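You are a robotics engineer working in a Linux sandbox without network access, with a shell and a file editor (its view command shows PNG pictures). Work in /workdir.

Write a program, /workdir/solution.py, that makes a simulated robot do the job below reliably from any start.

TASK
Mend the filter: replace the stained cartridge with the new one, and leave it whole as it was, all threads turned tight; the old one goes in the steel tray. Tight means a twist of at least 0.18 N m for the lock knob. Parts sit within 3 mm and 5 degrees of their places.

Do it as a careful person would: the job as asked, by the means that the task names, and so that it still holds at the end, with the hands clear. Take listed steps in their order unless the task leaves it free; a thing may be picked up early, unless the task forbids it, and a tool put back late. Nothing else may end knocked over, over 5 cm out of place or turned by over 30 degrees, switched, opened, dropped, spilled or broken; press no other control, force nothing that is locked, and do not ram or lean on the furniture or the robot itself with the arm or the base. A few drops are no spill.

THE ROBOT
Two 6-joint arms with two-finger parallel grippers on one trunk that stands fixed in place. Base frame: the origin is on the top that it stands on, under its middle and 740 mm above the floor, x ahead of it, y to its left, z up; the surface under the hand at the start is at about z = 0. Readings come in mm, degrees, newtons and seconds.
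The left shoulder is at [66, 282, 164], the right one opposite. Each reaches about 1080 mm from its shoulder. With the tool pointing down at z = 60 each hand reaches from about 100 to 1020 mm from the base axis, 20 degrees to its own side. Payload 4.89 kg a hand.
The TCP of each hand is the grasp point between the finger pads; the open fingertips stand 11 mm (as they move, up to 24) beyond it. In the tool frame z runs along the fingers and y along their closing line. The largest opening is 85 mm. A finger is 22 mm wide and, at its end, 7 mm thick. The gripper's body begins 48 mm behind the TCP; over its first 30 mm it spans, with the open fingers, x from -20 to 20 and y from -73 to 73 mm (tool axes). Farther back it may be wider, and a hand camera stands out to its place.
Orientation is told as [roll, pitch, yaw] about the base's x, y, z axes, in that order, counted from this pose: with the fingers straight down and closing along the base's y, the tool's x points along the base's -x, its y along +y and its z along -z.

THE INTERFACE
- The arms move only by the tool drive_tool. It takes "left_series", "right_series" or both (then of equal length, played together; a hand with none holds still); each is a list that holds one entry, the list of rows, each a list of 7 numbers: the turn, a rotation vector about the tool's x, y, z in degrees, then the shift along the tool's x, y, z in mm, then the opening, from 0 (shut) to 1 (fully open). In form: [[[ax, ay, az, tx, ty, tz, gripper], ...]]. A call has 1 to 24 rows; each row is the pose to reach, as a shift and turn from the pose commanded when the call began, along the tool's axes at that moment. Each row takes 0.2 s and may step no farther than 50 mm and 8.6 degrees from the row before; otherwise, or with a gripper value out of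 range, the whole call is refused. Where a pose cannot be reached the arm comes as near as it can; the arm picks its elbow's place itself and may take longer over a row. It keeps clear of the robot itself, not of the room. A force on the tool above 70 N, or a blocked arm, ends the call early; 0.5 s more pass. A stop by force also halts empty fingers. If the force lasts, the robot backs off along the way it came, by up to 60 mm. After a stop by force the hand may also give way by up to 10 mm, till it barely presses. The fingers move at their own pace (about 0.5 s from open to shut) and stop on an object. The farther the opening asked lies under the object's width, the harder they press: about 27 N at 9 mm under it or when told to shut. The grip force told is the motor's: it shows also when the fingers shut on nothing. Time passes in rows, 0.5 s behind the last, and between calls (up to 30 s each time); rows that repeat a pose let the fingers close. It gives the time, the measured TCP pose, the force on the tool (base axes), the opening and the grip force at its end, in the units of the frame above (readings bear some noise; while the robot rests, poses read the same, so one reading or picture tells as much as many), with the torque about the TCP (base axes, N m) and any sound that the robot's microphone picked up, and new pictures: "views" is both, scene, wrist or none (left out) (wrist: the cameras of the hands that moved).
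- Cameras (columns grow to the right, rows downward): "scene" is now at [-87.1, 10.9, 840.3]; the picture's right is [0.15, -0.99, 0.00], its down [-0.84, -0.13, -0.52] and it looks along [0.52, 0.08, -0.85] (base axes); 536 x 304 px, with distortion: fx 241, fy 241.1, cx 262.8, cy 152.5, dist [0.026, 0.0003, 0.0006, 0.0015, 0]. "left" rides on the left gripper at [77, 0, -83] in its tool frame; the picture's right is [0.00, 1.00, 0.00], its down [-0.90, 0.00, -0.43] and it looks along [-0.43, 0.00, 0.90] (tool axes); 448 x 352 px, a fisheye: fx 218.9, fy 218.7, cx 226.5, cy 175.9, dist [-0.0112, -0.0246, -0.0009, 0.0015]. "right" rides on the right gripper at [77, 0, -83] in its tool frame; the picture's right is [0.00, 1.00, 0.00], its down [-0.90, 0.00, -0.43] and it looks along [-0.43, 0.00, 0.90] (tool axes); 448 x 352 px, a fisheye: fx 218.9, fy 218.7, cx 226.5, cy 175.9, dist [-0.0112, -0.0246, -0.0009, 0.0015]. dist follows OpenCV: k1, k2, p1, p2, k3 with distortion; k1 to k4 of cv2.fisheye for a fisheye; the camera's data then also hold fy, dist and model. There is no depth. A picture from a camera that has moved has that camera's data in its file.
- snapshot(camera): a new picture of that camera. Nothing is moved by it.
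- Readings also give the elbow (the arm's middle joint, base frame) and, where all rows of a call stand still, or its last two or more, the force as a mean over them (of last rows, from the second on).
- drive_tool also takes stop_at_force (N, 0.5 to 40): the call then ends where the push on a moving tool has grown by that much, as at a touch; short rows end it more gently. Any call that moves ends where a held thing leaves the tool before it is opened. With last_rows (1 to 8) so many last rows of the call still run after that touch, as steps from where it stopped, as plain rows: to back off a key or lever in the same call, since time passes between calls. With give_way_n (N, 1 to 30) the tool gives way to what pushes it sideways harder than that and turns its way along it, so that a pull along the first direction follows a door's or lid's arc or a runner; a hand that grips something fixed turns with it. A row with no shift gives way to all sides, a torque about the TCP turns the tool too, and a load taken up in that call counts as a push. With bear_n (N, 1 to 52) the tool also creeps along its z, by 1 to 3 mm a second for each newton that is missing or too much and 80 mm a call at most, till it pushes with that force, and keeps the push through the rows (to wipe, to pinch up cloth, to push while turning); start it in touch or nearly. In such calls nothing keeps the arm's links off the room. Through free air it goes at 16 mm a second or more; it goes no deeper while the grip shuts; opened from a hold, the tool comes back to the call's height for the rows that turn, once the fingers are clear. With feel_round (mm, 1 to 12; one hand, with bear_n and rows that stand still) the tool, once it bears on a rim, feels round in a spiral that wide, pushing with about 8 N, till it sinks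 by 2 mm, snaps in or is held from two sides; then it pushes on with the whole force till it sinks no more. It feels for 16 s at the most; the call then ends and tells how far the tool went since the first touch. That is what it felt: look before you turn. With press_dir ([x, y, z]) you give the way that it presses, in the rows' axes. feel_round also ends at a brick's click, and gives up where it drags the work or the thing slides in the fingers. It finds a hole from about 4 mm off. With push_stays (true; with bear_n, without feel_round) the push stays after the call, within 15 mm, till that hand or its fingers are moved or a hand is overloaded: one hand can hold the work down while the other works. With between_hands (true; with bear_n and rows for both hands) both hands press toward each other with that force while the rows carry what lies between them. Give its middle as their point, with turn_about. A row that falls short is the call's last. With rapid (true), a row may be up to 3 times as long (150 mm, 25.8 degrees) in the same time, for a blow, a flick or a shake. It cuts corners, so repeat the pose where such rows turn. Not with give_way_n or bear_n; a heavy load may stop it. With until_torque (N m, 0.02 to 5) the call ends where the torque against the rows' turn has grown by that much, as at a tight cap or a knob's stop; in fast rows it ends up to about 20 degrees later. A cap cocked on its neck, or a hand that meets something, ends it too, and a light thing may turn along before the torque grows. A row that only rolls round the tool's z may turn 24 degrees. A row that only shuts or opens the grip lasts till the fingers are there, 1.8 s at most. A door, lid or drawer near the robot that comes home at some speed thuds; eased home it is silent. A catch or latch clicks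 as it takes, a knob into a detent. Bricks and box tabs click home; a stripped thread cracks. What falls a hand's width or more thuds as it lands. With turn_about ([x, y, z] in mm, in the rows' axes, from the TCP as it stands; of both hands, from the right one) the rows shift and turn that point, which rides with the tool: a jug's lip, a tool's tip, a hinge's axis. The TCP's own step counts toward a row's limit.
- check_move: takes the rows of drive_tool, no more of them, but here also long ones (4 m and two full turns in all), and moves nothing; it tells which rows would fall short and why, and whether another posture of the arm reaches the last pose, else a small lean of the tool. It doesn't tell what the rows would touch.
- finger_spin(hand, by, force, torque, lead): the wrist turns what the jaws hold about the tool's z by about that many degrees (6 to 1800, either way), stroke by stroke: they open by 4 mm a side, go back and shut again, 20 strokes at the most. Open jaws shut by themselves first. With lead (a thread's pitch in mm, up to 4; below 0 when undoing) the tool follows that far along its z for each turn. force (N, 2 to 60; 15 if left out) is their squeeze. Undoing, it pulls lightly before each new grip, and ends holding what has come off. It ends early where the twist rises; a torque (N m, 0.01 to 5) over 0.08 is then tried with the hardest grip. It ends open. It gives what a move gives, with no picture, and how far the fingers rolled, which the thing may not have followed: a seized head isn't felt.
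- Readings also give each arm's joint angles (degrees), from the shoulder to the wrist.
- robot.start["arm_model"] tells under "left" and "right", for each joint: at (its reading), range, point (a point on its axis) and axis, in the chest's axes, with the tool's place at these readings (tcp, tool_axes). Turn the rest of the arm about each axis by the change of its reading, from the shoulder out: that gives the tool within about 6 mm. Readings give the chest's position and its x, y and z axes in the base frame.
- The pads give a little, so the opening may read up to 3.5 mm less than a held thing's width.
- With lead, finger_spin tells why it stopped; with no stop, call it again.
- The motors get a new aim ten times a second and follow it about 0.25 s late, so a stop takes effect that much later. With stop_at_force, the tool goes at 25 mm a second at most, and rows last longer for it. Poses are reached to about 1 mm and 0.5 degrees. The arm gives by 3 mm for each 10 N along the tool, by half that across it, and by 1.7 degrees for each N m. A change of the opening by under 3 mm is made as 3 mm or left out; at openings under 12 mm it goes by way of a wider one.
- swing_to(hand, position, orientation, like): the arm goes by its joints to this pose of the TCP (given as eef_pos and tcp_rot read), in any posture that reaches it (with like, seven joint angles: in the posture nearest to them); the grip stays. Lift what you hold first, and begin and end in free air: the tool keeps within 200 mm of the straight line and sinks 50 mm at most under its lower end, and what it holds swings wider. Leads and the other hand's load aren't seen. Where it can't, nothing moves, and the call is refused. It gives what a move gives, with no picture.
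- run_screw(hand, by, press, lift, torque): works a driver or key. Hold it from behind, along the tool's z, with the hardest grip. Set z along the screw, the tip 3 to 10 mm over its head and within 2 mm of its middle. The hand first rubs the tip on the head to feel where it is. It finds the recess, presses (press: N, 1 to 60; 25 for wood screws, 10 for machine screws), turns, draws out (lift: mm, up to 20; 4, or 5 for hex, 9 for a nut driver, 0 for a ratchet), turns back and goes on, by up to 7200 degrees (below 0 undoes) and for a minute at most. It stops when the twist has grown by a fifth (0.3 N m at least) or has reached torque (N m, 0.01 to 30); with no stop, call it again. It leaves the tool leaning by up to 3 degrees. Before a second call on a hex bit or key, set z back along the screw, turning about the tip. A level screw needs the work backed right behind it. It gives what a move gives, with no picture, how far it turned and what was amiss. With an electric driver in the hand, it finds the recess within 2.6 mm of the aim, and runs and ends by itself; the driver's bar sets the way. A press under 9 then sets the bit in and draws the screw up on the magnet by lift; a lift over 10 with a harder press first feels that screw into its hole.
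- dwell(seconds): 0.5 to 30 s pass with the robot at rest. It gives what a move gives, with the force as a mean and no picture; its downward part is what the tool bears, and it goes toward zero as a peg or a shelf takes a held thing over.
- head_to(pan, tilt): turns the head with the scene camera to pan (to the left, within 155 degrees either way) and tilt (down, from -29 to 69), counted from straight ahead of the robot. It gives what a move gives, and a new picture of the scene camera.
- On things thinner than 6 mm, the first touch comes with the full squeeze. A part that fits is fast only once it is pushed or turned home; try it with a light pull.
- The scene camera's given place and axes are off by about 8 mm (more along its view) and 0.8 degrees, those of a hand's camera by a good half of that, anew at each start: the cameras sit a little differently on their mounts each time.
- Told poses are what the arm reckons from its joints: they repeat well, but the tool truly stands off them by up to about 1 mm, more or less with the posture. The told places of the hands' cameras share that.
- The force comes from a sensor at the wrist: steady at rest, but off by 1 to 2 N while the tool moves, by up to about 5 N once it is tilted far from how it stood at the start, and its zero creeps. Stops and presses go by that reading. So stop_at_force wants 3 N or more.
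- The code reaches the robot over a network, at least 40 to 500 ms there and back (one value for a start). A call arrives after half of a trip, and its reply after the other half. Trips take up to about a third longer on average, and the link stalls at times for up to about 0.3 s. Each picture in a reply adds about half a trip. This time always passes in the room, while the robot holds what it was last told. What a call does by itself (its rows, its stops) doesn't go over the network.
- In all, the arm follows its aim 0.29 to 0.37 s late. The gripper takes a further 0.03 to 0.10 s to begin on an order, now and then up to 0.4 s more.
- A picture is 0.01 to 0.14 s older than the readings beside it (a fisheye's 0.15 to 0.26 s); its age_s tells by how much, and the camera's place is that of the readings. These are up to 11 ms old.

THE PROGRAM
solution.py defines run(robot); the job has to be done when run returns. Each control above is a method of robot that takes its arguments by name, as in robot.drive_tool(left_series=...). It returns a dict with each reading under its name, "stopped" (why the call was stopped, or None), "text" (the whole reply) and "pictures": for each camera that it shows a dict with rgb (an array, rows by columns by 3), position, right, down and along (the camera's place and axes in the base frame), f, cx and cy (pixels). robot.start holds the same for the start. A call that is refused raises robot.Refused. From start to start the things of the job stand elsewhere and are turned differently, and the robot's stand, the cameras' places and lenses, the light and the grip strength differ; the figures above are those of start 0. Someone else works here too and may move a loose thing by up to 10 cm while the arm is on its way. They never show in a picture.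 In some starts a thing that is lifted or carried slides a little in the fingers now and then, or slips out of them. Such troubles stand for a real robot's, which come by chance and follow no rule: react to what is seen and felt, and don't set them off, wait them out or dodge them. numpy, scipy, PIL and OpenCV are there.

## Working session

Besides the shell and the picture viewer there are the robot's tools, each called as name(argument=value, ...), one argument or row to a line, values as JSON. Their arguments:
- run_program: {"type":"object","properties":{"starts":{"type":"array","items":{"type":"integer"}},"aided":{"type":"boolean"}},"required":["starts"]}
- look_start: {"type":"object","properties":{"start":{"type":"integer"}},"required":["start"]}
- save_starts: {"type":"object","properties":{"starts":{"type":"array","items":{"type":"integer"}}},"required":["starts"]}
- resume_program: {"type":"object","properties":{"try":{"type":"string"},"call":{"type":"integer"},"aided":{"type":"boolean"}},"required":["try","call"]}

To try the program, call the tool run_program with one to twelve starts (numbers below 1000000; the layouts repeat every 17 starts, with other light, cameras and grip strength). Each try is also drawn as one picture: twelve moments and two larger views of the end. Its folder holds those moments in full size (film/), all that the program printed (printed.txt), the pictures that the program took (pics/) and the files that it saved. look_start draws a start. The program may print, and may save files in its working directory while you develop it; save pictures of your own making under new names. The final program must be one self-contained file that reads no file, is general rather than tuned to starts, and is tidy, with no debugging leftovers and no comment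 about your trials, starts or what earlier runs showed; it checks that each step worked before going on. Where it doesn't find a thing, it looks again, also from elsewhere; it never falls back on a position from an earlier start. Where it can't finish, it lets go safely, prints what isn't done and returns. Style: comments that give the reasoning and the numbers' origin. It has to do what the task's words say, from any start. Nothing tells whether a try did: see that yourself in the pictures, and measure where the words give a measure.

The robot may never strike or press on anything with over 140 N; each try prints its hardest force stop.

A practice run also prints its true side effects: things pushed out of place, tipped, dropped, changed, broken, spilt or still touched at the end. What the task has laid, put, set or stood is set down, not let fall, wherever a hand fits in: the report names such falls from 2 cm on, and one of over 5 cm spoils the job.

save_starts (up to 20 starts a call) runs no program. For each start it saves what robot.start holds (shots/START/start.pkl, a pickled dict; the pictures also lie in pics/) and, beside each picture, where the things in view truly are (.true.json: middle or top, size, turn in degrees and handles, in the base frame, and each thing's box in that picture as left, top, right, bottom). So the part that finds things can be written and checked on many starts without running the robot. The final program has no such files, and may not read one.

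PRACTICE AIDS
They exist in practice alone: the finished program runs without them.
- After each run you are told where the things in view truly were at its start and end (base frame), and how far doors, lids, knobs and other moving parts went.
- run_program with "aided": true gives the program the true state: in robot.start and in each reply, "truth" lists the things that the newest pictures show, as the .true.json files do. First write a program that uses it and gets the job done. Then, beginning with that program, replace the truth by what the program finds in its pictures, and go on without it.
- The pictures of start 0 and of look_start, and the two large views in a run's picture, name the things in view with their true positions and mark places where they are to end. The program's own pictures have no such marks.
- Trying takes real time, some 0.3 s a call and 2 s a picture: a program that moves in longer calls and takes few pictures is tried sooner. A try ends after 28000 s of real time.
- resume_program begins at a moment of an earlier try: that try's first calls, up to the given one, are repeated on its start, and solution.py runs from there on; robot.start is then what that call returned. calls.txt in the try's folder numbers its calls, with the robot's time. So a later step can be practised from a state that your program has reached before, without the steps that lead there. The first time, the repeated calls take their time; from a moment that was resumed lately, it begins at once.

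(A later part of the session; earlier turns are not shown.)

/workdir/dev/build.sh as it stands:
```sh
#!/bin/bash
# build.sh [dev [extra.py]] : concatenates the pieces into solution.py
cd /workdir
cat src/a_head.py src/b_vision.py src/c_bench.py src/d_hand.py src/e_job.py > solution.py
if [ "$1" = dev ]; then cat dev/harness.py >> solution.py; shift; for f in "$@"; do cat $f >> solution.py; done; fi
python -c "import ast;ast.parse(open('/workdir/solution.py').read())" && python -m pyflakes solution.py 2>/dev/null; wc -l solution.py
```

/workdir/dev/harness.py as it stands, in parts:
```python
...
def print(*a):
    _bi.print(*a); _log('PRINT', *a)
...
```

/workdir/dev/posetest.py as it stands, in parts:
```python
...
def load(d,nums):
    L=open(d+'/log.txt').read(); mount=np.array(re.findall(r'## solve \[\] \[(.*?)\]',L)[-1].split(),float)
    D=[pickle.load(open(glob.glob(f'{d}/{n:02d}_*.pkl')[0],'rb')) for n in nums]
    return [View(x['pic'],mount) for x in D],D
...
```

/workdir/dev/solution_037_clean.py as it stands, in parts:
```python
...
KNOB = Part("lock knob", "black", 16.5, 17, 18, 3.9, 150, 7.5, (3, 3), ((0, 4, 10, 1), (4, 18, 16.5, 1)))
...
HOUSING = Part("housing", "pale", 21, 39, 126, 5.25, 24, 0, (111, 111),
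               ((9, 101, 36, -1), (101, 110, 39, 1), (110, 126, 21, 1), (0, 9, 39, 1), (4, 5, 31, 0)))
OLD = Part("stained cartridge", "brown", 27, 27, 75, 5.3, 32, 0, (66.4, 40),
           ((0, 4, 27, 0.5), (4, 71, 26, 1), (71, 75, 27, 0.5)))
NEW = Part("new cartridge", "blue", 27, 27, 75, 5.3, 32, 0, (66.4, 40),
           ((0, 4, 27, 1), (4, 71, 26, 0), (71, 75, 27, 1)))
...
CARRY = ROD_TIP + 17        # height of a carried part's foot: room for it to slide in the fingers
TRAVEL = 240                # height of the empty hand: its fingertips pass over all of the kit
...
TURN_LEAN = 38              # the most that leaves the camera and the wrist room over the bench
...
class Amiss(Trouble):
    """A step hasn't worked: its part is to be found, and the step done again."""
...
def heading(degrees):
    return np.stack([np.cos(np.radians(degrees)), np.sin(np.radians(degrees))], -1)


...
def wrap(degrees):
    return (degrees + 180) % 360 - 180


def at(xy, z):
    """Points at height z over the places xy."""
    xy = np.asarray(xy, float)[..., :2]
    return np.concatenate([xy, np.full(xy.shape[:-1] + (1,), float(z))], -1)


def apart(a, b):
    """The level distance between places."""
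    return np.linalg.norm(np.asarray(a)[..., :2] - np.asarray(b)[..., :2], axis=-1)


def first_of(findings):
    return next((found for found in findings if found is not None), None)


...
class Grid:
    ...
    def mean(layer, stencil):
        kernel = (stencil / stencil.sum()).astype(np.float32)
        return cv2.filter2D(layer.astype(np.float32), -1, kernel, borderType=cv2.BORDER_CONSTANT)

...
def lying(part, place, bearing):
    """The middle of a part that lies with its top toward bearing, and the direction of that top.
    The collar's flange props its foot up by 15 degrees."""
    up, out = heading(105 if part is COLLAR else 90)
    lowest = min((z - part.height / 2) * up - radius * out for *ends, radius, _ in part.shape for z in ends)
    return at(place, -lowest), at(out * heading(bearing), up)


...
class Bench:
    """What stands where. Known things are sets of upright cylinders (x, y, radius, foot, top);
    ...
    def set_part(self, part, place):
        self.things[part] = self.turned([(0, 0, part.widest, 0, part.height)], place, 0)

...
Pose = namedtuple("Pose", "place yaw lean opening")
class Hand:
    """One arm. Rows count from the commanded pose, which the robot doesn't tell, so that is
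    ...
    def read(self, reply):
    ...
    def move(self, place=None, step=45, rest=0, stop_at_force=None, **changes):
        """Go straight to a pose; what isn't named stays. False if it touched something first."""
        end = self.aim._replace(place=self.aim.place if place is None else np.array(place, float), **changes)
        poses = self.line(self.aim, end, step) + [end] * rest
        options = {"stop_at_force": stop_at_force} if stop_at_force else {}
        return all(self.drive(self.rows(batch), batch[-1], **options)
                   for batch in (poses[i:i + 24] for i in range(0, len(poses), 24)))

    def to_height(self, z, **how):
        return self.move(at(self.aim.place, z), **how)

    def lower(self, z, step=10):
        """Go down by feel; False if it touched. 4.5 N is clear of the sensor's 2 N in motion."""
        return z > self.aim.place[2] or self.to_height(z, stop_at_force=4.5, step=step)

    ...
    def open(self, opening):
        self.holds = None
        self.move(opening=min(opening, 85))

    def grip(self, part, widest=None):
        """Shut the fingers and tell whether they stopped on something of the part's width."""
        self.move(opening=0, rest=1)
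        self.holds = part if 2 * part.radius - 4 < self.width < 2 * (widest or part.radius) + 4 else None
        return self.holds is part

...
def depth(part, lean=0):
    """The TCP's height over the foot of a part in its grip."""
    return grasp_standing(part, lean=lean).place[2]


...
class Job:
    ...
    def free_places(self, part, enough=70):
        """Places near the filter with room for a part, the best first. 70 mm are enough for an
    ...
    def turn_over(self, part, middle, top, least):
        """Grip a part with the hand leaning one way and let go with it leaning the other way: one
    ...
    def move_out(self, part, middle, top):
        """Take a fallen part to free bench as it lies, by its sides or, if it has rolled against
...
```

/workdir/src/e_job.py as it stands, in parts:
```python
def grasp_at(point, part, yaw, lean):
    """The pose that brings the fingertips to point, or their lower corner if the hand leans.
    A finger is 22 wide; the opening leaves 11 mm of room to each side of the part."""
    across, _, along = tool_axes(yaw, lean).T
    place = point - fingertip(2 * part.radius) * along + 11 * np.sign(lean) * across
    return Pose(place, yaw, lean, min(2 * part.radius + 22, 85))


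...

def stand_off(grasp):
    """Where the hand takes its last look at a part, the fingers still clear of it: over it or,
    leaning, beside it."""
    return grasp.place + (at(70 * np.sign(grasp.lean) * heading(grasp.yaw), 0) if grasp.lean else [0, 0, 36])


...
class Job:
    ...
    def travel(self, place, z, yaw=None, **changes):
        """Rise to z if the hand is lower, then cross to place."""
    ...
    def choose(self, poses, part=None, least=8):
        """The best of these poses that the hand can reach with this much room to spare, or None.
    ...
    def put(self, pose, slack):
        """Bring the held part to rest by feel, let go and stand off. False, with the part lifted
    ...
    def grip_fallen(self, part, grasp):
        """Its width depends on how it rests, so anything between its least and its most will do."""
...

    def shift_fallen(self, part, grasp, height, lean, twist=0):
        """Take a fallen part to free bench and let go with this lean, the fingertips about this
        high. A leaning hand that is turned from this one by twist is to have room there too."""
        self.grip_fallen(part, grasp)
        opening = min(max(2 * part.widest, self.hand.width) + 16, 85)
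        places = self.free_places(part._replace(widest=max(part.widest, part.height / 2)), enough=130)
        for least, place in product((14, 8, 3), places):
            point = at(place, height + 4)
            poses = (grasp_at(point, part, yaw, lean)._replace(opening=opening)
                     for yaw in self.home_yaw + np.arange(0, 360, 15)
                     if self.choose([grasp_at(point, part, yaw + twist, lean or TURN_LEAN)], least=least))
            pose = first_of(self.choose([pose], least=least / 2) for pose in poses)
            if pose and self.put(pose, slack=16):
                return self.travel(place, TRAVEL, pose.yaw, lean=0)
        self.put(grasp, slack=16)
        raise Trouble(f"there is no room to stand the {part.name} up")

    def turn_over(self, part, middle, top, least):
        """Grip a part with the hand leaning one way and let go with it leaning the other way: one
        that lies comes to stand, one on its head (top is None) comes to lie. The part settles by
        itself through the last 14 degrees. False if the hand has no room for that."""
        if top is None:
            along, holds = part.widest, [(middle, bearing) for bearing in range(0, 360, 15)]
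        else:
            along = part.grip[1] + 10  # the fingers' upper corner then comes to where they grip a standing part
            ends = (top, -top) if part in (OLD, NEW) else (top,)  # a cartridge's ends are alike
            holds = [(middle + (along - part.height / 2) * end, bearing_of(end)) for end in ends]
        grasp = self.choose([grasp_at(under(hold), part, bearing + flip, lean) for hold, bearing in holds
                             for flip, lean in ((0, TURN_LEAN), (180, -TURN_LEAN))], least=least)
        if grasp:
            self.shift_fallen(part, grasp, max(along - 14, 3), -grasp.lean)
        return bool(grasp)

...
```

```bash
cd /workdir && cat runs/038_start120/pics/459_left.json && echo && ls runs/039_start120 | head -8 && cat dev/room.py | head -70 && cat dev/x_fell.py dev/x_drop.py
```

```text
{"position": [126.5, 144.2, 448.0], "right": [-0.0048, 1.0, 0.0006], "down": [0.9023, 0.004, 0.4309], "along": [0.4309, 0.0026, -0.9024], "f": 218.9, "cx": 226.5, "cy": 175.9, "fy": 218.7, "dist": [-0.0112, -0.0246, -0.0009, 0.0015], "model": "fisheye", "age_s": 0.233}
01_survey-find_filter.pkl
02_survey-calibrate.pkl
03_survey-calibrate.pkl
04_survey-calibrate.pkl
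05_survey-calibrate.pkl
06_survey.pkl
07_survey.pkl
08_survey.pkl
import pickle,glob,numpy as np,sys
exec(''.join(open(f'/workdir/src/{n}.py').read() for n in ['a_head','b_vision','c_bench','d_hand','e_job']))
from PIL import Image
np.set_printoptions(precision=0,suppress=True)
d='runs/027_start2'
class R: start=pickle.load(open('shots/2/start.pkl','rb'))
j=Job(R); rest,xy,things=pickle.load(open(d+'/bench.pk','rb'))
j.axis=xy[0,0]+[330,520]; j.bench=b=Bench(j.axis,3); b.rest=rest; b.things={'filter':things[0],'tray':things[1]}; j.home_yaw=3
for p,c in ((HOUSING,(205,155)),(COLLAR,(284,-140)),(KNOB,(249,-40)),(OLD,(405,238))): b.set_part(p,np.array(c,float))
Hand.can_reach=lambda s,*a:True
part=NEW
for place in j.free_places(part._replace(widest=37.5),enough=130):
    out=[]
    for yaw in 3+np.arange(0,360,30):
        pose=grasp_at(at(place,17),part,yaw,38)
        out.append(max([l for l in (0,2,4,6,8,10,12,14,16,20) if j.choose([pose],least=l)],default=-1))
    print(place,out)
im=np.clip(b.clearance(at(xy,0))*2+60,0,255).astype(np.uint8)[::-1,::-1]
Image.fromarray(im).resize((im.shape[1]*4,im.shape[0]*4)).save('/tmp/a.png')

_TRUTH = {}
_old_getattr = _Proxy.__getattr__
def _ga(s, name):
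    fn = _old_getattr(s, name)
    def call(**k):
        r = fn(**k)
        for t in r.get('truth') or []:
            if t['name'] in _NAMES: _TRUTH[t['name']] = t
        return r
    return call
_Proxy.__getattr__ = _ga
def _true(part): return next(t for n, t in _TRUTH.items() if n.endswith(part.name))
def _fell(job, part):
    """lays a standing part down; gives its true top direction"""
    job.locate(part); foot = job.places[part]
    g = job.plan(part, foot, -40) if 0 else job.plan(part, foot, 50)
    if not g: print('cannot fell', part.name); return None
    job.close_in(part, g); a = job.hand.axes; job.forget(part)
    job.hand.to_height(CARRY + depth(part), step=20)
    keep = {}; o0 = job.hand.open
    job.hand.open = lambda w: (keep.update(b=job.hand.axes), o0(w))[1]
    try: job.lay_down(part, max(part.widest - 14, 3), -40)
    finally: del job.hand.open
    return keep['b'] @ a.T @ [0, 0, 1.]
def run(robot):
    robot = _Proxy(robot); job = Job(robot)
    job.attempt(job.survey, None); job.attempt(job.bring_out, NEW)
    for part in (KNOB, HOUSING, COLLAR, OLD): job.attempt(job.remove, part)
    for part in (KNOB, COLLAR, NEW, OLD, HOUSING):
        try:
            top = _fell(job, part)
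            if top is None: continue
            for k in range(5 if part.height < 20 else 2):
                m, u = job.search(part, job.hand.place)
                t = _true(part); _log('   FALLEN', part.name, t['centre'], t['tilt'], 'top', top)
                print(part.name[:9], k, 'true', t['tilt'], np.round(top, 1), 'seen', np.round(u, 1), np.round(m - t['centre'], 1))
                if t['tilt'] < 20: job.note(part, m); break
                told = np.array([0, 0, -1.]) if t['tilt'] > 160 else (-top if k == 0 and part.height < 20 else top)
                if t['tilt'] < 160 and part is COLLAR: told = u * np.sign(u[:2] @ told[:2])
                keep = {}
                g0, o0 = job.hand.grip, job.hand.open
                job.hand.grip = lambda *p: (keep.update(a=job.hand.axes), g0(*p))[1]
                job.hand.open = lambda w: (keep.update(b=job.hand.axes), o0(w))[1]
                try: job.quarter_turn(part, np.array(t['centre'], float), told)
                finally: del job.hand.grip, job.hand.open
                top = keep['b'] @ keep['a'].T @ top
        except Trouble as e:
            print(part.name, 'TROUBLE', e); job.hand.open(85); job.hand.to_height(TRAVEL)

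# opens the fingers in mid-carry, once for each of some parts
_DROPS = {}
def HOOK(s, name, k, where):
    if not _DROPS:
        rng = np.random.default_rng(int(abs(s.start['left_eef_pos'][0] * 1000 + s.start['right_eef_pos'][1] * 77)) + _SEED)
        _DROPS['rng'] = rng
        off, on = ['take_off', 'set_down/put/travel', 'set_down/put/lower', 'set_down/put/lower'], ['install/pick/lift', 'install/pick/lift', 'hold_over_rod/travel', 'slide_down/lower']
        for p in (KNOB, HOUSING, COLLAR, OLD, NEW):
            _DROPS[p] = rng.choice(off if p is OLD else on if p is NEW else off + on)
        for p in rng.choice(5, 5 - _COUNT, replace=False): _DROPS[(KNOB, HOUSING, COLLAR, OLD, NEW)[p]] = None
    part = _JOB and _JOB[0].hand.holds
    if name != 'drive_tool' or not part or not _DROPS.get(part) or not where.endswith(_DROPS[part]): return
    key = next(x for x in k if x.endswith('series')); rows = k[key][0]
    if len(rows) < 2 or np.linalg.norm(rows[-1][3:6]) < 20: return
    rng = _DROPS['rng']; _DROPS[part] = None
    n = int(rng.integers(0, max(1, len(rows) - 2) if 'travel' in where else len(rows) if 'lower' not in where else max(1, len(rows) // 2)))
    rows = rows[:n + 3] if 'travel' in where else rows[:n + 1] + [list(rows[n])]
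    kick = np.zeros(2) if 'travel' in where or 'take_off' in where or 'slide' in where else rng.normal(0, 8, 2)
    for row in rows[n if 'travel' in where else n + 1:]: row[6] = min(1, (2 * part.radius + 16) / 85); row[3] += kick[0]; row[4] += kick[1]
    s._r.drive_tool(**{key: [rows + [rows[-1]]]})
    for x in list(k): del k[x]
    k[key] = [[[0, 0, 0, 0, 0, 0, 0]] * 4]
    s.fake = 'dropped'
    _log('DROP', part.name, where, n, len(rows)); _bi.print('  DROP', part.name[:9], where[-22:], n)
_SEED, _COUNT = 4, 3
```

```bash
cd /workdir && python - <<'E'
from PIL import Image, ImageDraw
ns=[410,413,417,422,428,459,497,535,587,625,676,727,776,828,878,915]
W=Image.new('RGB',(336*4,264*4))
for k,n in enumerate(ns):
    im=Image.open(f'runs/038_start120/pics/{n:03d}_left.png').rotate(180).resize((336,264),Image.LANCZOS)
    ImageDraw.Draw(im).text((3,3),str(n),fill=(255,255,0)); W.paste(im,(336*(k%4),264*(k//4)))
W.save('/tmp/m120.png')
E
```

```text
(no output)
```

View /tmp/m120.png

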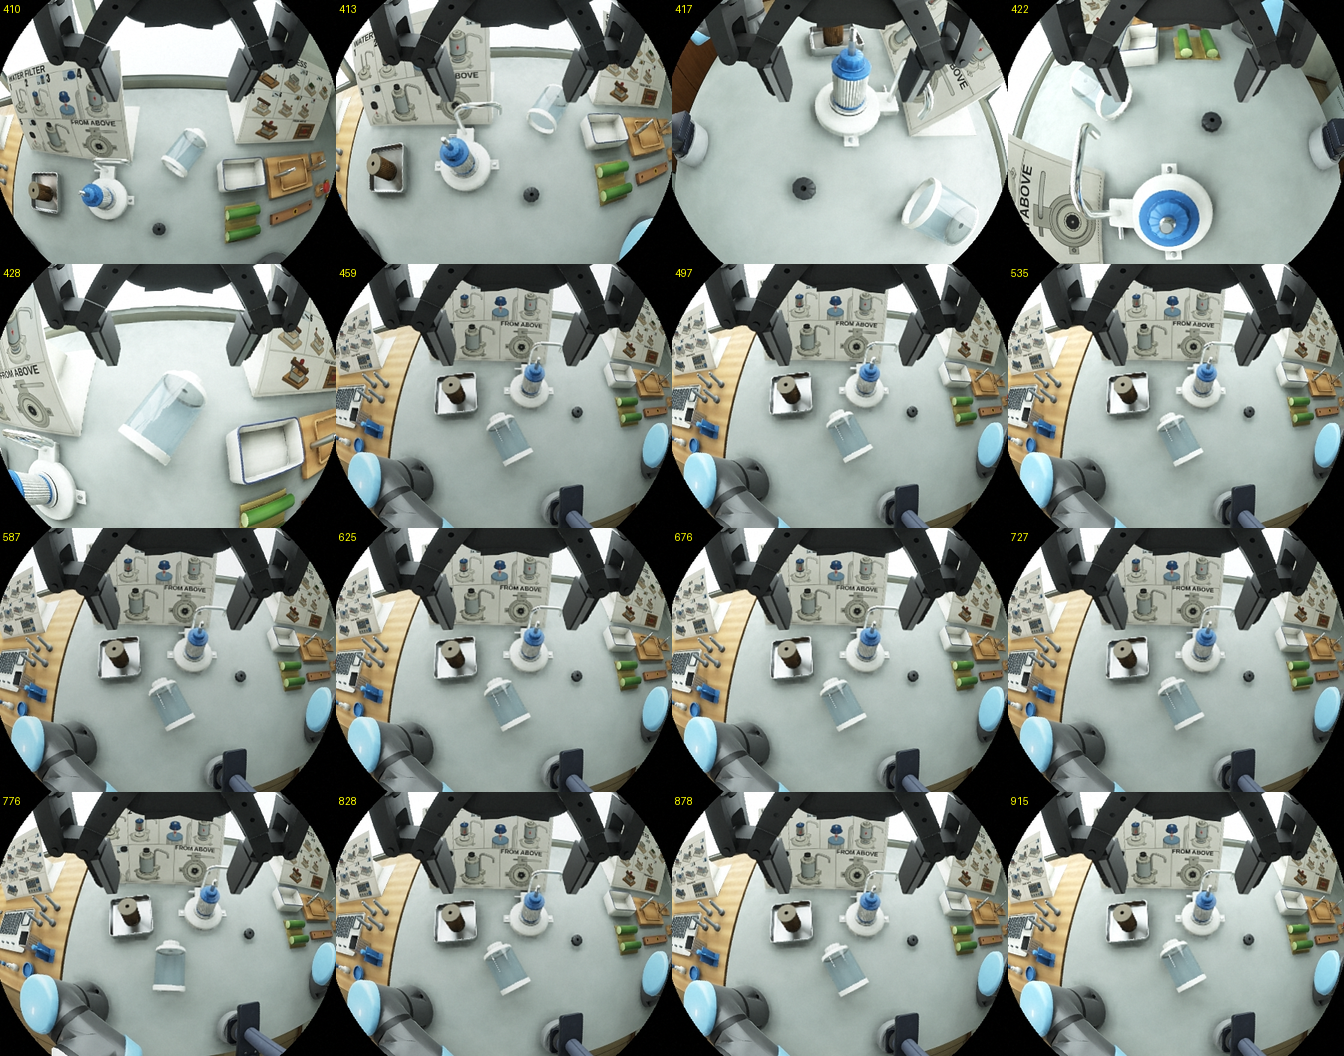

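```bash
cd /workdir && cat > dev/loop_test.py <<'E'
# offline: lay a fallen housing down with move_out, then see whether turn_over has room there
import pickle,glob,numpy as np,sys,re,os
from multiprocessing import Pool
SRC=sys.argv[1]
exec(''.join(open(f'/workdir/{SRC}/{n}.py').read() for n in ['a_head','b_vision','c_bench','d_hand','e_job']))
np.set_printoptions(precision=0,suppress=True)
class R: start=pickle.load(open('shots/2/start.pkl','rb'))
Hand.can_reach=lambda s,*a: all(apart(p.place,s.base)>255 for p in a)
def job_of(d):
    j=Job(R); rest,xy,things=pickle.load(open(d+'/bench.pk','rb'))
    L=open(d+'/log.txt').read()
    j.axis=xy[0,0]+[330,520]; j.home_yaw=float(re.findall(r'# spout_bearing .*-> (\S+)',L)[-1])
    j.bench=b=Bench(j.axis,j.home_yaw); b.rest=rest; b.things={'filter':things[0],'tray':things[1]}
    j.tray=things[1][:,:2].mean(0); j.new=things[2][0,:2]
    return j
def sim(j,part,middle,bearing):
    out=[]; st={}
    j.grip_fallen=lambda part,g: (st.update(g=g),setattr(j.hand,'width',2*part.widest))
    j.put=lambda pose,slack: (st.update(p=pose),True)[1]
    j.travel=lambda place,*a,**k: st.update(place=place)
    for least in [8,2,2,2]:
        middle,top=lying(part,middle,bearing)
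        try:
            if j.turn_over(part,middle,top,least): return out+['turned']
            if not j.move_out(part,middle,top): return out+['no grip']
        except Trouble as e: return out+[str(e)]
        twist=90*round((bearing-st['g'].yaw)/90)
        middle,bearing=st['place'][:2],wrap(st['p'].yaw+twist); out.append(f'{middle}@{bearing:.0f}')
    return out+['LOOP']
def one(d):
    res=[]
    for stage in ('off','on'):
        j=job_of(d); b=j.bench; b.set_part(NEW,j.new)
        b.set_part(KNOB,j.free_places(KNOB)[0][:2])
        if stage=='on': b.set_part(OLD,j.tray); del b.things[NEW]
        place=j.free_places(HOUSING)[0][:2]
        for bearing in (-30,60,150,-120):
            res.append((d[5:],stage,place,bearing,sim(j,HOUSING,place,bearing)))
    return res
if __name__=='__main__':
    if sys.argv[2]=='120':
        j=job_of('runs/039_start120'); j.bench.set_part(KNOB,np.array([279.,-75])); j.bench.set_part(OLD,np.array([335.,292]))
        print(sim(j,HOUSING,np.array([430.,-110]),-30)); print(sim(j,HOUSING,np.array([202.,144]),27))
    else:
        D={}
        for d in sorted(glob.glob('runs/03[2-9]_start*/bench.pk')): d=os.path.dirname(d); D[int(d.split('start')[1])%17]=d
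        Rr=sum(Pool(8).map(one,[D[k] for k in sorted(D)]),[])
        from collections import Counter
        print(len(D),Counter((r[-1][-1],len(r[-1])-1) for r in Rr))
        for r in Rr:
            if r[-1][-1]!='turned': print(*r)
E
rm -rf src_038; cp -r src src_038; time python dev/loop_test.py src_038 120; time python dev/loop_test.py src_038 all
```

```text
['[204. 144.]@27', '[204. 144.]@27', '[204. 144.]@27', '[204. 144.]@27', 'LOOP']
['[204. 144.]@27', '[204. 144.]@27', '[204. 144.]@27', '[204. 144.]@27', 'LOOP']
17 Counter({('turned', 1): 95, ('turned', 0): 21, ('LOOP', 4): 18, ('turned', 2): 2})
036_start91 on [ 394. -110.] -30 ['[214. 130.]@33', '[214. 130.]@33', '[214. 130.]@33', '[214. 130.]@33', 'LOOP']
036_start91 on [ 394. -110.] 60 ['[214. 130.]@33', '[214. 130.]@33', '[214. 130.]@33', '[214. 130.]@33', 'LOOP']
036_start94 on [ 413. -111.] -30 ['[ 418. -111.]@-42', '[ 418. -111.]@-42', '[ 418. -111.]@-42', '[ 418. -111.]@-42', 'LOOP']
036_start94 on [ 413. -111.] 60 ['[ 418. -111.]@-42', '[ 418. -111.]@-42', '[ 418. -111.]@-42', '[ 418. -111.]@-42', 'LOOP']
036_start94 on [ 413. -111.] 150 ['[323. 354.]@-117', '[323. 354.]@-117', '[323. 354.]@-117', '[323. 354.]@-117', 'LOOP']
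036_start94 on [ 413. -111.] -120 ['[323. 354.]@-117', '[323. 354.]@-117', '[323. 354.]@-117', '[323. 354.]@-117', 'LOOP']
036_start96 off [204. 155.] -30 ['[199. 155.]@15', '[199. 155.]@15', '[199. 155.]@15', '[199. 155.]@15', 'LOOP']
036_start96 off [204. 155.] 60 ['[199. 155.]@15', '[199. 155.]@15', '[199. 155.]@15', '[199. 155.]@15', 'LOOP']
034_start82 off [374. 290.] -30 ['[379. 355.]@3', '[379. 355.]@3', '[379. 355.]@3', '[379. 355.]@3', 'LOOP']
034_start82 off [374. 290.] 60 ['[379. 355.]@3', '[379. 355.]@3', '[379. 355.]@3', '[379. 355.]@3', 'LOOP']
034_start82 on [374. 290.] -30 ['[379. 355.]@3', '[379. 355.]@3', '[379. 355.]@3', '[379. 355.]@3', 'LOOP']
034_start82 on [374. 290.] 60 ['[379. 355.]@3', '[379. 355.]@3', '[379. 355.]@3', '[379. 355.]@3', 'LOOP']
034_start83 off [ 204. -145.] -30 ['[ 204. -145.]@15', '[ 204. -145.]@15', '[ 204. -145.]@15', '[ 204. -145.]@15', 'LOOP']
034_start83 off [ 204. -145.] 60 ['[ 204. -145.]@15', '[ 204. -145.]@15', '[ 204. -145.]@15', '[ 204. -145.]@15', 'LOOP']
034_start84 off [369. 325.] -30 ['[364. 370.]@3', '[364. 370.]@3', '[364. 370.]@3', '[364. 370.]@3', 'LOOP']
034_start84 off [369. 325.] 60 ['[364. 370.]@3', '[364. 370.]@3', '[364. 370.]@3', '[364. 370.]@3', 'LOOP']
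034_start84 on [ 344. -120.] -30 ['[364. 370.]@3', '[364. 370.]@3', '[364. 370.]@3', '[364. 370.]@3', 'LOOP']
034_start84 on [ 344. -120.] 60 ['[364. 370.]@3', '[364. 370.]@3', '[364. 370.]@3', '[364. 370.]@3', 'LOOP']
real	0m23.822s
user	0m18.624s
sys	0m0.306s

real	3m35.481s
user	5m35.427s
sys	0m4.459s
```

```bash
cd /workdir && python - <<'E'
p='src/e_job.py'; s=open(p).read()
s=s.replace('''def stand_off(grasp):
''','''def turning_hold(part):
    """How far from its foot a lying part is held to stand it up: the fingers' upper corner then
    comes to where they grip a standing part."""
    return part.grip[1] + 10


def stand_off(grasp):
''')
old=s[s.index('    def shift_fallen('):s.index('        self.put(grasp, slack=16)')]
new='''    def shift_fallen(self, part, grasp, height, lean, twist=0):
        """Take a fallen part to free bench and let go with this lean, the fingertips about this high.
        The leaning hand that is to stand it up, turned from this one by twist, needs room there too."""
        self.grip_fallen(part, grasp)
        opening = min(max(2 * part.widest, self.hand.width) + 16, 85)
        ahead = 0 if lean else turning_hold(part) - part.height / 2  # an upright hand holds the part's middle
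        places = self.free_places(part._replace(widest=max(part.widest, part.height / 2)), enough=130)
        for least, place, turn in product((14, 8, 3), places, range(0, 360, 15)):
            point, yaw = at(place, height + 4), self.home_yaw + turn
            turning = grasp_at(point + at(ahead * heading(yaw + twist), 0), part, yaw + twist, lean or TURN_LEAN)
            release = grasp_at(point, part, yaw, lean)._replace(opening=opening)
            pose = self.choose([turning], least=least) and self.choose([release], least=least / 2)
            if pose and self.put(pose, slack=16):
                return self.travel(place, TRAVEL, pose.yaw, lean=0)
'''
print(old)
# keep the old behaviour of going on to the next place when a put fails
new='''    def shift_fallen(self, part, grasp, height, lean, twist=0):
        """Take a fallen part to free bench and let go with this lean, the fingertips about this high.
        The leaning hand that is to stand it up, turned from this one by twist, needs room there too."""
        self.grip_fallen(part, grasp)
        opening = min(max(2 * part.widest, self.hand.width) + 16, 85)
        ahead = 0 if lean else turning_hold(part) - part.height / 2  # an upright hand holds the part's middle

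        def release(point, yaw, least):
            turning = grasp_at(point + at(ahead * heading(yaw + twist), 0), part, yaw + twist, lean or TURN_LEAN)
            pose = grasp_at(point, part, yaw, lean)._replace(opening=opening)
            return self.choose([turning], least=least) and self.choose([pose], least=least / 2)

        places = self.free_places(part._replace(widest=max(part.widest, part.height / 2)), enough=130)
        for least, place in product((14, 8, 3), places):
            pose = first_of(release(at(place, height + 4), self.home_yaw + turn, least) for turn in range(0, 360, 15))
            if pose and self.put(pose, slack=16):
                return self.travel(place, TRAVEL, pose.yaw, lean=0)
'''
s=s.replace(old,new)
s=s.replace('''            along = part.grip[1] + 10  # the fingers' upper corner then comes to where they grip a standing part
''','''            along = turning_hold(part)
''')
open(p,'w').write(s)
E
awk 'length>120' src/*.py; python dev/loop_test.py src 120; time python dev/loop_test.py src all
```

```text
    def shift_fallen(self, part, grasp, height, lean, twist=0):
        """Take a fallen part to free bench and let go with this lean, the fingertips about this
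        high. A leaning hand that is turned from this one by twist is to have room there too."""
        self.grip_fallen(part, grasp)
        opening = min(max(2 * part.widest, self.hand.width) + 16, 85)
        places = self.free_places(part._replace(widest=max(part.widest, part.height / 2)), enough=130)
        for least, place in product((14, 8, 3), places):
            point = at(place, height + 4)
            poses = (grasp_at(point, part, yaw, lean)._replace(opening=opening)
                     for yaw in self.home_yaw + np.arange(0, 360, 15)
                     if self.choose([grasp_at(point, part, yaw + twist, lean or TURN_LEAN)], least=least))
            pose = first_of(self.choose([pose], least=least / 2) for pose in poses)
            if pose and self.put(pose, slack=16):
                return self.travel(place, TRAVEL, pose.yaw, lean=0)

        fit = least_squares(lambda s: np.linalg.norm(edge - s[:2], axis=1) - s[2], [*c, radius], loss='cauchy', f_scale=0.3 * pixel)
            return (np.linalg.norm(edge[None] - s[:2] - (t * foot)[:, None], axis=2) - s[2] * (1 - t * shrink)).min(axis=0)
        self.xy = np.stack(np.meshgrid(np.arange(low[0], high[0], cell), np.arange(low[1], high[1], cell), indexing='ij'), -1)
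    return grid.ring_mean(view, dark, 160, 6, 14) * grid.ring_mean(view, white, 132, 27, 37) * np.sqrt(np.maximum(0,grid.ring_mean(view, white, 24, 45, 58)))
['[204. 144.]@-108', 'turned']
['[204. 144.]@-108', 'turned']
17 Counter({('turned', 1): 115, ('turned', 0): 21})
real	4m51.190s
user	8m5.296s
sys	0m3.181s
```

```bash
cd /workdir && ls src && cat > dev/x_topple.py <<'E'

# test only: topples the housing once on its way off and once on its way back on
def _toppling(name, yaws):
    fn, left = getattr(Job, name), [1]
    def _w(self, part, *a):
        if part is HOUSING and left and not self.hand.aim.lean:
            left.pop(); hand = self.hand
            for place in self.free_places(HOUSING):
                for yaw in yaws:
                    pose = self.choose([Pose(at(place, 123), yaw, 45, 70)], least=10)
                    if pose:
                        self.travel(pose.place, CARRY + depth(part), pose.yaw)
                        hand.move(lean=45); hand.lower(110); hand.open(80)
                        hand.move(stand_off(pose) + [0, 0, 60]); hand.to_height(TRAVEL + 30); hand.move(lean=0)
                        hand.move(at(place, TRAVEL + 30))
                        raise Amiss(f'TEST toppled at {np.round(place)} toward {yaw}')
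        return fn(self, part, *a)
    setattr(Job, name, _w)
_toppling('set_down', (-30, 60, 0, 30, -60, 90, 150))
_toppling('hold_over_rod', (60, -30, 30, 0, 90, -60, 150))
E
dev/build.sh dev dev/x_topple.py
```

```text
a_head.py
b_vision.py
c_bench.py
d_hand.py
e_job.py
v0.py
vision.py
1566 solution.py
```

run_program(
  starts=[120,91,94,96,82,83,84],
  aided=true,
)

```text
start 120: the program ran to its end; ended at 908 s after 457 calls; force stops 0; side effects: filter housing is still touched; picture: runs/040_start120/film.png
truly, at the start (base frame, mm): new cartridge middle [207.0, 19.0, 38.0], turned 9.0 degrees; filter housing middle [355.0, 70.0, 87.0], turned -90.0 degrees; lock knob middle [355.0, 70.0, 159.0], turned -90.0 degrees; stained cartridge middle [355.0, 70.0, 70.0], turned -90.0 degrees; filter scrap top [339.0, 294.0, 4.0], turned -83.0 degrees; leaflet middle [569.0, 208.0, 133.0], turned -93.0 degrees; cup peg middle [385.0, 600.0, 48.0], turned 90.0 degrees; cup peg middle [385.0, 675.0, 48.0], turned 90.0 degrees; cup peg middle [320.0, 600.0, 48.0], turned 90.0 degrees
truly, at the end (base frame, mm): new cartridge middle [356.0, 70.0, 70.0], turned 10.0 degrees; filter housing middle [162.0, 74.0, 263.0], turned 164.0 degrees; sealing collar middle [355.0, 70.0, 116.0], turned -89.0 degrees; lock knob middle [280.0, -76.0, 9.0], turned -111.0 degrees; stained cartridge middle [336.0, 294.0, 42.0], turned -90.0 degrees; filter scrap top [339.0, 294.0, 4.0], turned -83.0 degrees; leaflet middle [614.0, -520.0, 133.0], turned -90.0 degrees; cucumber piece middle [244.0, -305.0, 21.0], turned -90.0 degrees; cucumber piece middle [306.0, -305.0, 21.0], turned -90.0 degrees; bamboo board middle [275.0, -305.0, 5.0], turned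 -90.0 degrees; steel tray middle [339.0, 294.0, 14.0], turned -83.0 degrees
Trying again: TEST toppled at [204. 150.   0.] toward 60.
  found housing [177.  93.  39.] [0.5 0.8 0. ] TRUE [176.0, 94.0, 39.0] tilt 90
  found housing [ 372. -105.   63.] None TRUE [372.0, -105.0, 63.0] tilt 0
Trying again: the housing slipped out of the fingers.
  found housing [ 373. -106.   63.] None TRUE [373.0, -106.0, 63.0] tilt 0
Trying again: TEST toppled at [204. 145.   0.] toward 60.
  found housing [156.  99.  39.] [0.5 0.9 0. ] TRUE [156.0, 99.0, 39.0] tilt 90
  found housing [205. 146.  39.] [-0.3 -1.   0. ] TRUE [205.0, 146.0, 39.0] tilt 90
Trying again: the housing slipped out of the fingers.
  found housing [180. 135.  39.] [-0.3 -1.   0. ] TRUE [180.0, 135.0, 39.0] tilt 90
Trying again: the left arm fell short of its aim.
Trying again: the left arm fell short of its aim.
Trying again: the left arm fell short of its aim.
Trying again: the left arm fell short of its aim.
Trying again: the left arm fell short of its aim.
Stopped: it keeps going amiss. Not done: put on the housing; screw the lock knob tight.
The hand isn't clear: the left arm fell short of its aim.

start 91: the program ran to its end; ended at 471 s after 226 calls; force stops 0; side effects: filter housing is still touched; picture: runs/040_start91/film.png
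truly, at the start (base frame, mm): new cartridge middle [427.0, -35.0, 38.0], turned 107.0 degrees; filter housing middle [355.0, 70.0, 87.0], turned -90.0 degrees; lock knob middle [355.0, 70.0, 159.0], turned -90.0 degrees; stained cartridge middle [355.0, 70.0, 70.0], turned -90.0 degrees; filter scrap top [278.0, 292.0, 4.0], turned -83.0 degrees; leaflet middle [603.0, 120.0, 133.0], turned -89.0 degrees; enamel dish middle [415.0, -305.0, 25.0], turned -90.0 degrees
truly, at the end (base frame, mm): new cartridge middle [252.0, -55.0, 38.0], turned -164.0 degrees; filter housing middle [182.0, 77.0, 277.0], turned 156.0 degrees; sealing collar middle [355.0, 70.0, 116.0], turned -90.0 degrees; lock knob middle [394.0, -96.0, 9.0], turned -90.0 degrees; stained cartridge middle [355.0, 70.0, 70.0], turned -90.0 degrees; filter scrap top [278.0, 292.0, 4.0], turned -83.0 degrees; leaflet middle [614.0, -520.0, 133.0], turned -90.0 degrees; enamel dish middle [415.0, -305.0, 25.0], turned -90.0 degrees; press frame middle [395.0, -520.0, 62.0], turned -90.0 degrees; steel tray middle [278.0, 292.0, 14.0], turned -83.0 degrees; cucumber piece middle [306.0, -305.0, 21.0], turned -90.0 degrees; cucumber piece middle [244.0, -305.0, 21.0], turned -90.0 degrees; bamboo board middle [275.0, -305.0, 5.0], turned -90.0 degrees; yoke bar middle [260.0, -520.0, 8.0], turned -90.0 degrees
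Trying again: TEST toppled at [214. 130.   0.] toward 60.
  found housing [151. 104.  39.] [0.5 0.8 0. ] TRUE [150.0, 103.0, 39.0] tilt 90
  found housing [211. 133.  39.] [-0.4 -0.9  0. ] TRUE [211.0, 132.0, 39.0] tilt 90
Trying again: the left arm fell short of its aim.
Trying again: the left arm fell short of its aim.
Trying again: the left arm fell short of its aim.
Trying again: the left arm fell short of its aim.
Trying again: the left arm fell short of its aim.
Trying again: the left arm fell short of its aim.
Trying again: the left arm fell short of its aim.
Stopped: it keeps going amiss. Not done: take off the housing; check the camera on the housing; take off the sealing collar; put the stained cartridge in the steel tray; put in the new cartridge; press on the sealing collar; put on the housing; screw the lock knob tight.
The hand isn't clear: the left arm fell short of its aim.

start 94: the program ran to its end; ended at 1072 s after 459 calls; force stops 0; side effects: filter housing is still touched; picture: runs/040_start94/film.png
truly, at the start (base frame, mm): new cartridge middle [440.0, -77.0, 38.0], turned -98.0 degrees; filter housing middle [355.0, 70.0, 87.0], turned -90.0 degrees; lock knob middle [355.0, 70.0, 159.0], turned -90.0 degrees; stained cartridge middle [355.0, 70.0, 70.0], turned -90.0 degrees; filter scrap top [213.0, 180.0, 4.0], turned -116.0 degrees; leaflet middle [591.0, 184.0, 133.0], turned -87.0 degrees; enamel dish middle [415.0, -305.0, 25.0], turned -90.0 degrees; cucumber piece middle [306.0, -305.0, 21.0], turned -90.0 degrees
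truly, at the end (base frame, mm): new cartridge middle [355.0, 70.0, 70.0], turned -172.0 degrees; filter housing middle [389.0, -114.0, 268.0], turned -120.0 degrees; sealing collar middle [355.0, 70.0, 116.0], turned -91.0 degrees; lock knob middle [263.0, -49.0, 9.0], turned -106.0 degrees; stained cartridge middle [210.0, 180.0, 42.0], turned -90.0 degrees; filter scrap top [213.0, 179.0, 4.0], turned -116.0 degrees; enamel dish middle [415.0, -305.0, 25.0], turned -90.0 degrees; leaflet middle [614.0, -520.0, 133.0], turned -90.0 degrees; cucumber piece middle [306.0, -305.0, 21.0], turned -90.0 degrees; bamboo board middle [275.0, -305.0, 5.0], turned -90.0 degrees; cucumber piece middle [244.0, -305.0, 21.0], turned -90.0 degrees; leaflet middle [591.0, 184.0, 133.0], turned -87.0 degrees; press frame middle [395.0, -520.0, 62.0], turned -90.0 degrees
Trying again: TEST toppled at [359. 304.   0.] toward 60.
  found housing [284. 294.  39.] [0.5 0.9 0. ] TRUE [282.0, 291.0, 39.0] tilt 90
  found housing [348. 392.  39.] [-0.4 -0.9  0. ] TRUE [349.0, 391.0, 39.0] tilt 90
  found housing [302. 308.  63.] None TRUE [302.0, 308.0, 63.0] tilt 0
Trying again: the left arm fell short of its aim.
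  found housing [338. -90.  39.] [ 0.9 -0.5  0. ] TRUE [339.0, -88.0, 39.0] tilt 90
Trying again: the left arm fell short of its aim.
Trying again: the left arm fell short of its aim.
Trying again: the left arm fell short of its aim.
Trying again: the left arm fell short of its aim.
Trying again: the left arm fell short of its aim.
Trying again: the left arm fell short of its aim.
Trying again: the left arm fell short of its aim.
Stopped: it keeps going amiss. Not done: put on the housing; screw the lock knob tight.
The hand isn't clear: the left arm fell short of its aim.

start 96: the program ran to its end; ended at 1047 s after 493 calls; force stops 0; side effects: none; picture: runs/040_start96/film.png
truly, at the start (base frame, mm): new cartridge middle [260.0, -134.0, 38.0], turned 174.0 degrees; filter housing middle [355.0, 70.0, 87.0], turned -90.0 degrees; lock knob middle [355.0, 70.0, 159.0], turned -90.0 degrees; stained cartridge middle [355.0, 70.0, 70.0], turned -90.0 degrees; filter scrap top [348.0, 297.0, 4.0], turned -106.0 degrees; steel tray middle [348.0, 297.0, 14.0], turned -106.0 degrees; leaflet middle [604.0, 29.0, 133.0], turned -95.0 degrees
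truly, at the end (base frame, mm): new cartridge middle [355.0, 70.0, 70.0], turned 174.0 degrees; filter housing middle [355.0, 70.0, 87.0], turned 93.0 degrees; lock knob middle [355.0, 70.0, 159.0], turned -164.0 degrees; stained cartridge middle [351.0, 289.0, 42.0], turned -90.0 degrees; filter scrap top [348.0, 297.0, 4.0], turned -106.0 degrees; leaflet middle [604.0, 29.0, 133.0], turned -95.0 degrees; steel tray middle [348.0, 297.0, 14.0], turned -106.0 degrees; cucumber piece middle [306.0, -305.0, 21.0], turned -90.0 degrees; enamel dish middle [415.0, -305.0, 25.0], turned -90.0 degrees; leaflet middle [614.0, -520.0, 133.0], turned -90.0 degrees; press frame middle [395.0, -520.0, 62.0], turned -90.0 degrees; cucumber piece middle [244.0, -305.0, 21.0], turned -90.0 degrees
Trying again: TEST toppled at [205. 155.   0.] toward 60.
  found housing [166.  81.  39.] [0.5 0.9 0. ] TRUE [163.0, 79.0, 39.0] tilt 90
  found housing [188. 151.  63.] None TRUE [188.0, 150.0, 63.0] tilt 0
Trying again: the sealing collar slipped out of the fingers.
  found sealing c [250. -25.   9.] None TRUE [250.0, -25.0, 9.0] tilt 0
Trying again: TEST toppled at [245. -65.   0.] toward -30.
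  found housing [178. -26.  39.] [ 0.8 -0.5  0. ] TRUE [176.0, -24.0, 39.0] tilt 90
  found housing [ 263. -120.   63.] None TRUE [263.0, -120.0, 63.0] tilt 0
Done: the filter is whole and tight, with the new cartridge in it and the old one in the tray.

start 82: the program ran to its end; ended at 1565 s after 737 calls; force stops 0; side effects: none; picture: runs/040_start82/film.png
truly, at the start (base frame, mm): new cartridge middle [325.0, -196.0, 38.0], turned -90.0 degrees; filter housing middle [355.0, 70.0, 87.0], turned -90.0 degrees; lock knob middle [355.0, 70.0, 159.0], turned -90.0 degrees; stained cartridge middle [355.0, 70.0, 70.0], turned -90.0 degrees; filter scrap top [217.0, 167.0, 4.0], turned -94.0 degrees; leaflet middle [571.0, 19.0, 133.0], turned -91.0 degrees
truly, at the end (base frame, mm): new cartridge middle [355.0, 70.0, 70.0], turned -15.0 degrees; filter housing middle [355.0, 70.0, 87.0], turned 148.0 degrees; lock knob middle [355.0, 70.0, 159.0], turned -133.0 degrees; stained cartridge middle [213.0, 168.0, 42.0], turned -97.0 degrees; filter scrap top [217.0, 167.0, 4.0], turned -94.0 degrees; leaflet middle [571.0, 19.0, 133.0], turned -91.0 degrees; steel tray middle [217.0, 167.0, 14.0], turned -94.0 degrees; cucumber piece middle [306.0, -305.0, 21.0], turned -90.0 degrees; leaflet middle [614.0, -520.0, 133.0], turned -90.0 degrees; press frame middle [395.0, -520.0, 62.0], turned -90.0 degrees; enamel dish middle [415.0, -305.0, 25.0], turned -90.0 degrees; cucumber piece middle [244.0, -305.0, 21.0], turned -90.0 degrees
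Trying again: TEST toppled at [374. 290.   0.] toward 60.
  found housing [360. 239.  39.] [ 0.4  0.9 -0. ] TRUE [359.0, 236.0, 39.0] tilt 90
  found housing [351. 328.  63.] None TRUE [351.0, 328.0, 63.0] tilt 0
Trying again: the housing slipped out of the fingers.
  found housing [456. 316.  39.] [ 1.  -0.1 -0. ] TRUE [453.0, 317.0, 39.0] tilt 90
  found housing [381. 350.  39.] [-0.7 -0.8  0. ] TRUE [382.0, 349.0, 39.0] tilt 90
  found housing [351. 364.  39.] [-0.4 -0.9  0. ] TRUE [351.0, 364.0, 39.0] tilt 90
  found housing [336. 378.  39.] [ 1.  -0.2 -0. ] TRUE [334.0, 380.0, 39.0] tilt 90
  found housing [345. 328.  63.] None TRUE [345.0, 328.0, 63.0] tilt 0
Trying again: TEST toppled at [374. 290.   0.] toward 60.
  found housing [414. 236.  39.] [ 0.3  1.  -0. ] TRUE [415.0, 233.0, 39.0] tilt 90
  found housing [329. 367.  39.] [ 1.  0. -0.] TRUE [327.0, 367.0, 38.0] tilt 90
  found housing [342. 323.  63.] None TRUE [343.0, 323.0, 63.0] tilt 0
Done: the filter is whole and tight, with the new cartridge in it and the old one in the tray.

start 83: the program ran to its end; ended at 1221 s after 585 calls; force stops 0; side effects: none; picture: runs/040_start83/film.png
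truly, at the start (base frame, mm): new cartridge middle [351.0, -66.0, 38.0], turned -72.0 degrees; filter housing middle [355.0, 70.0, 87.0], turned -90.0 degrees; lock knob middle [355.0, 70.0, 159.0], turned -90.0 degrees; stained cartridge middle [355.0, 70.0, 70.0], turned -90.0 degrees; filter scrap top [318.0, 220.0, 4.0], turned -80.0 degrees; leaflet middle [566.0, 171.0, 133.0], turned -88.0 degrees; enamel dish middle [415.0, -305.0, 25.0], turned -90.0 degrees; cucumber piece middle [306.0, -305.0, 21.0], turned -90.0 degrees
truly, at the end (base frame, mm): new cartridge middle [356.0, 69.0, 70.0], turned -72.0 degrees; filter housing middle [355.0, 70.0, 87.0], turned 48.0 degrees; lock knob middle [355.0, 70.0, 159.0], turned -139.0 degrees; stained cartridge middle [315.0, 217.0, 42.0], turned -90.0 degrees; leaflet middle [566.0, 171.0, 133.0], turned -88.0 degrees; steel tray middle [318.0, 220.0, 14.0], turned -80.0 degrees; leaflet middle [614.0, -520.0, 133.0], turned -90.0 degrees; enamel dish middle [415.0, -305.0, 25.0], turned -90.0 degrees; press frame middle [395.0, -520.0, 62.0], turned -90.0 degrees; cucumber piece middle [306.0, -305.0, 21.0], turned -90.0 degrees; cucumber piece middle [244.0, -305.0, 21.0], turned -90.0 degrees; yoke bar middle [260.0, -520.0, 8.0], turned -90.0 degrees; bamboo board middle [275.0, -305.0, 5.0], turned -90.0 degrees
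Trying again: TEST toppled at [ 209. -140.    0.] toward 60.
  found housing [ 183. -187.   63.] None TRUE [183.0, -185.0, 63.0] tilt 0
Trying again: the housing slipped out of the fingers.
  found housing [ 210. -142.   63.] None TRUE [211.0, -142.0, 63.0] tilt 0
Trying again: TEST toppled at [ 334. -125.    0.] toward -30.
  found housing [ 263. -126.   39.] [ 0.9 -0.5  0. ] TRUE [262.0, -125.0, 39.0] tilt 90
  found housing [ 386. -115.   39.] [-1.   0.3  0. ] TRUE [386.0, -115.0, 39.0] tilt 90
  found housing [ 331. -109.   63.] None TRUE [331.0, -109.0, 63.0] tilt 0
Done: the filter is whole and tight, with the new cartridge in it and the old one in the tray.

start 84: the program ran to its end; ended at 1470 s after 646 calls; force stops 0; side effects: none; picture: runs/040_start84/film.png
truly, at the start (base frame, mm): new cartridge middle [363.0, -61.0, 38.0], turned -48.0 degrees; filter housing middle [355.0, 70.0, 87.0], turned -90.0 degrees; lock knob middle [355.0, 70.0, 159.0], turned -90.0 degrees; stained cartridge middle [355.0, 70.0, 70.0], turned -90.0 degrees; filter scrap top [223.0, 186.0, 4.0], turned -87.0 degrees; leaflet middle [598.0, 94.0, 133.0], turned -87.0 degrees
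truly, at the end (base frame, mm): new cartridge middle [355.0, 69.0, 70.0], turned -47.0 degrees; filter housing middle [355.0, 70.0, 87.0], turned 144.0 degrees; lock knob middle [355.0, 70.0, 159.0], turned -116.0 degrees; stained cartridge middle [222.0, 186.0, 42.0], turned -90.0 degrees; filter scrap top [223.0, 186.0, 4.0], turned -87.0 degrees; leaflet middle [598.0, 94.0, 133.0], turned -87.0 degrees; steel tray middle [223.0, 186.0, 14.0], turned -87.0 degrees; leaflet middle [614.0, -520.0, 133.0], turned -90.0 degrees; enamel dish middle [415.0, -305.0, 25.0], turned -90.0 degrees; press frame middle [395.0, -520.0, 62.0], turned -90.0 degrees; cucumber piece middle [306.0, -305.0, 21.0], turned -90.0 degrees; cucumber piece middle [244.0, -305.0, 21.0], turned -90.0 degrees
Trying again: TEST toppled at [369. 325.   0.] toward 0.
  found housing [319. 325.  39.] [ 1.  -0.1  0. ] TRUE [316.0, 325.0, 39.0] tilt 90
Trying again: the fallen housing isn't between the fingers.
  found housing [407. 315.  39.] [ 0.8 -0.6  0. ] TRUE [405.0, 318.0, 38.0] tilt 90
  found housing [386. 404.  39.] [-0.5 -0.9  0. ] TRUE [388.0, 404.0, 39.0] tilt 90
  found housing [349. 338.  63.] None TRUE [348.0, 338.0, 63.0] tilt 0
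Trying again: TEST toppled at [ 344. -120.    0.] toward -30.
  found housing [282. -86.  39.] [ 0.7 -0.7  0. ] TRUE [282.0, -85.0, 38.0] tilt 90
  found housing [395. 387.  39.] [-0.5 -0.9  0. ] TRUE [395.0, 386.0, 39.0] tilt 90
  found housing [402. 366.  63.] None TRUE [402.0, 366.0, 63.0] tilt 0
Trying again: the housing slid in the fingers.
Done: the filter is whole and tight, with the new cartridge in it and the old one in the tray.
```

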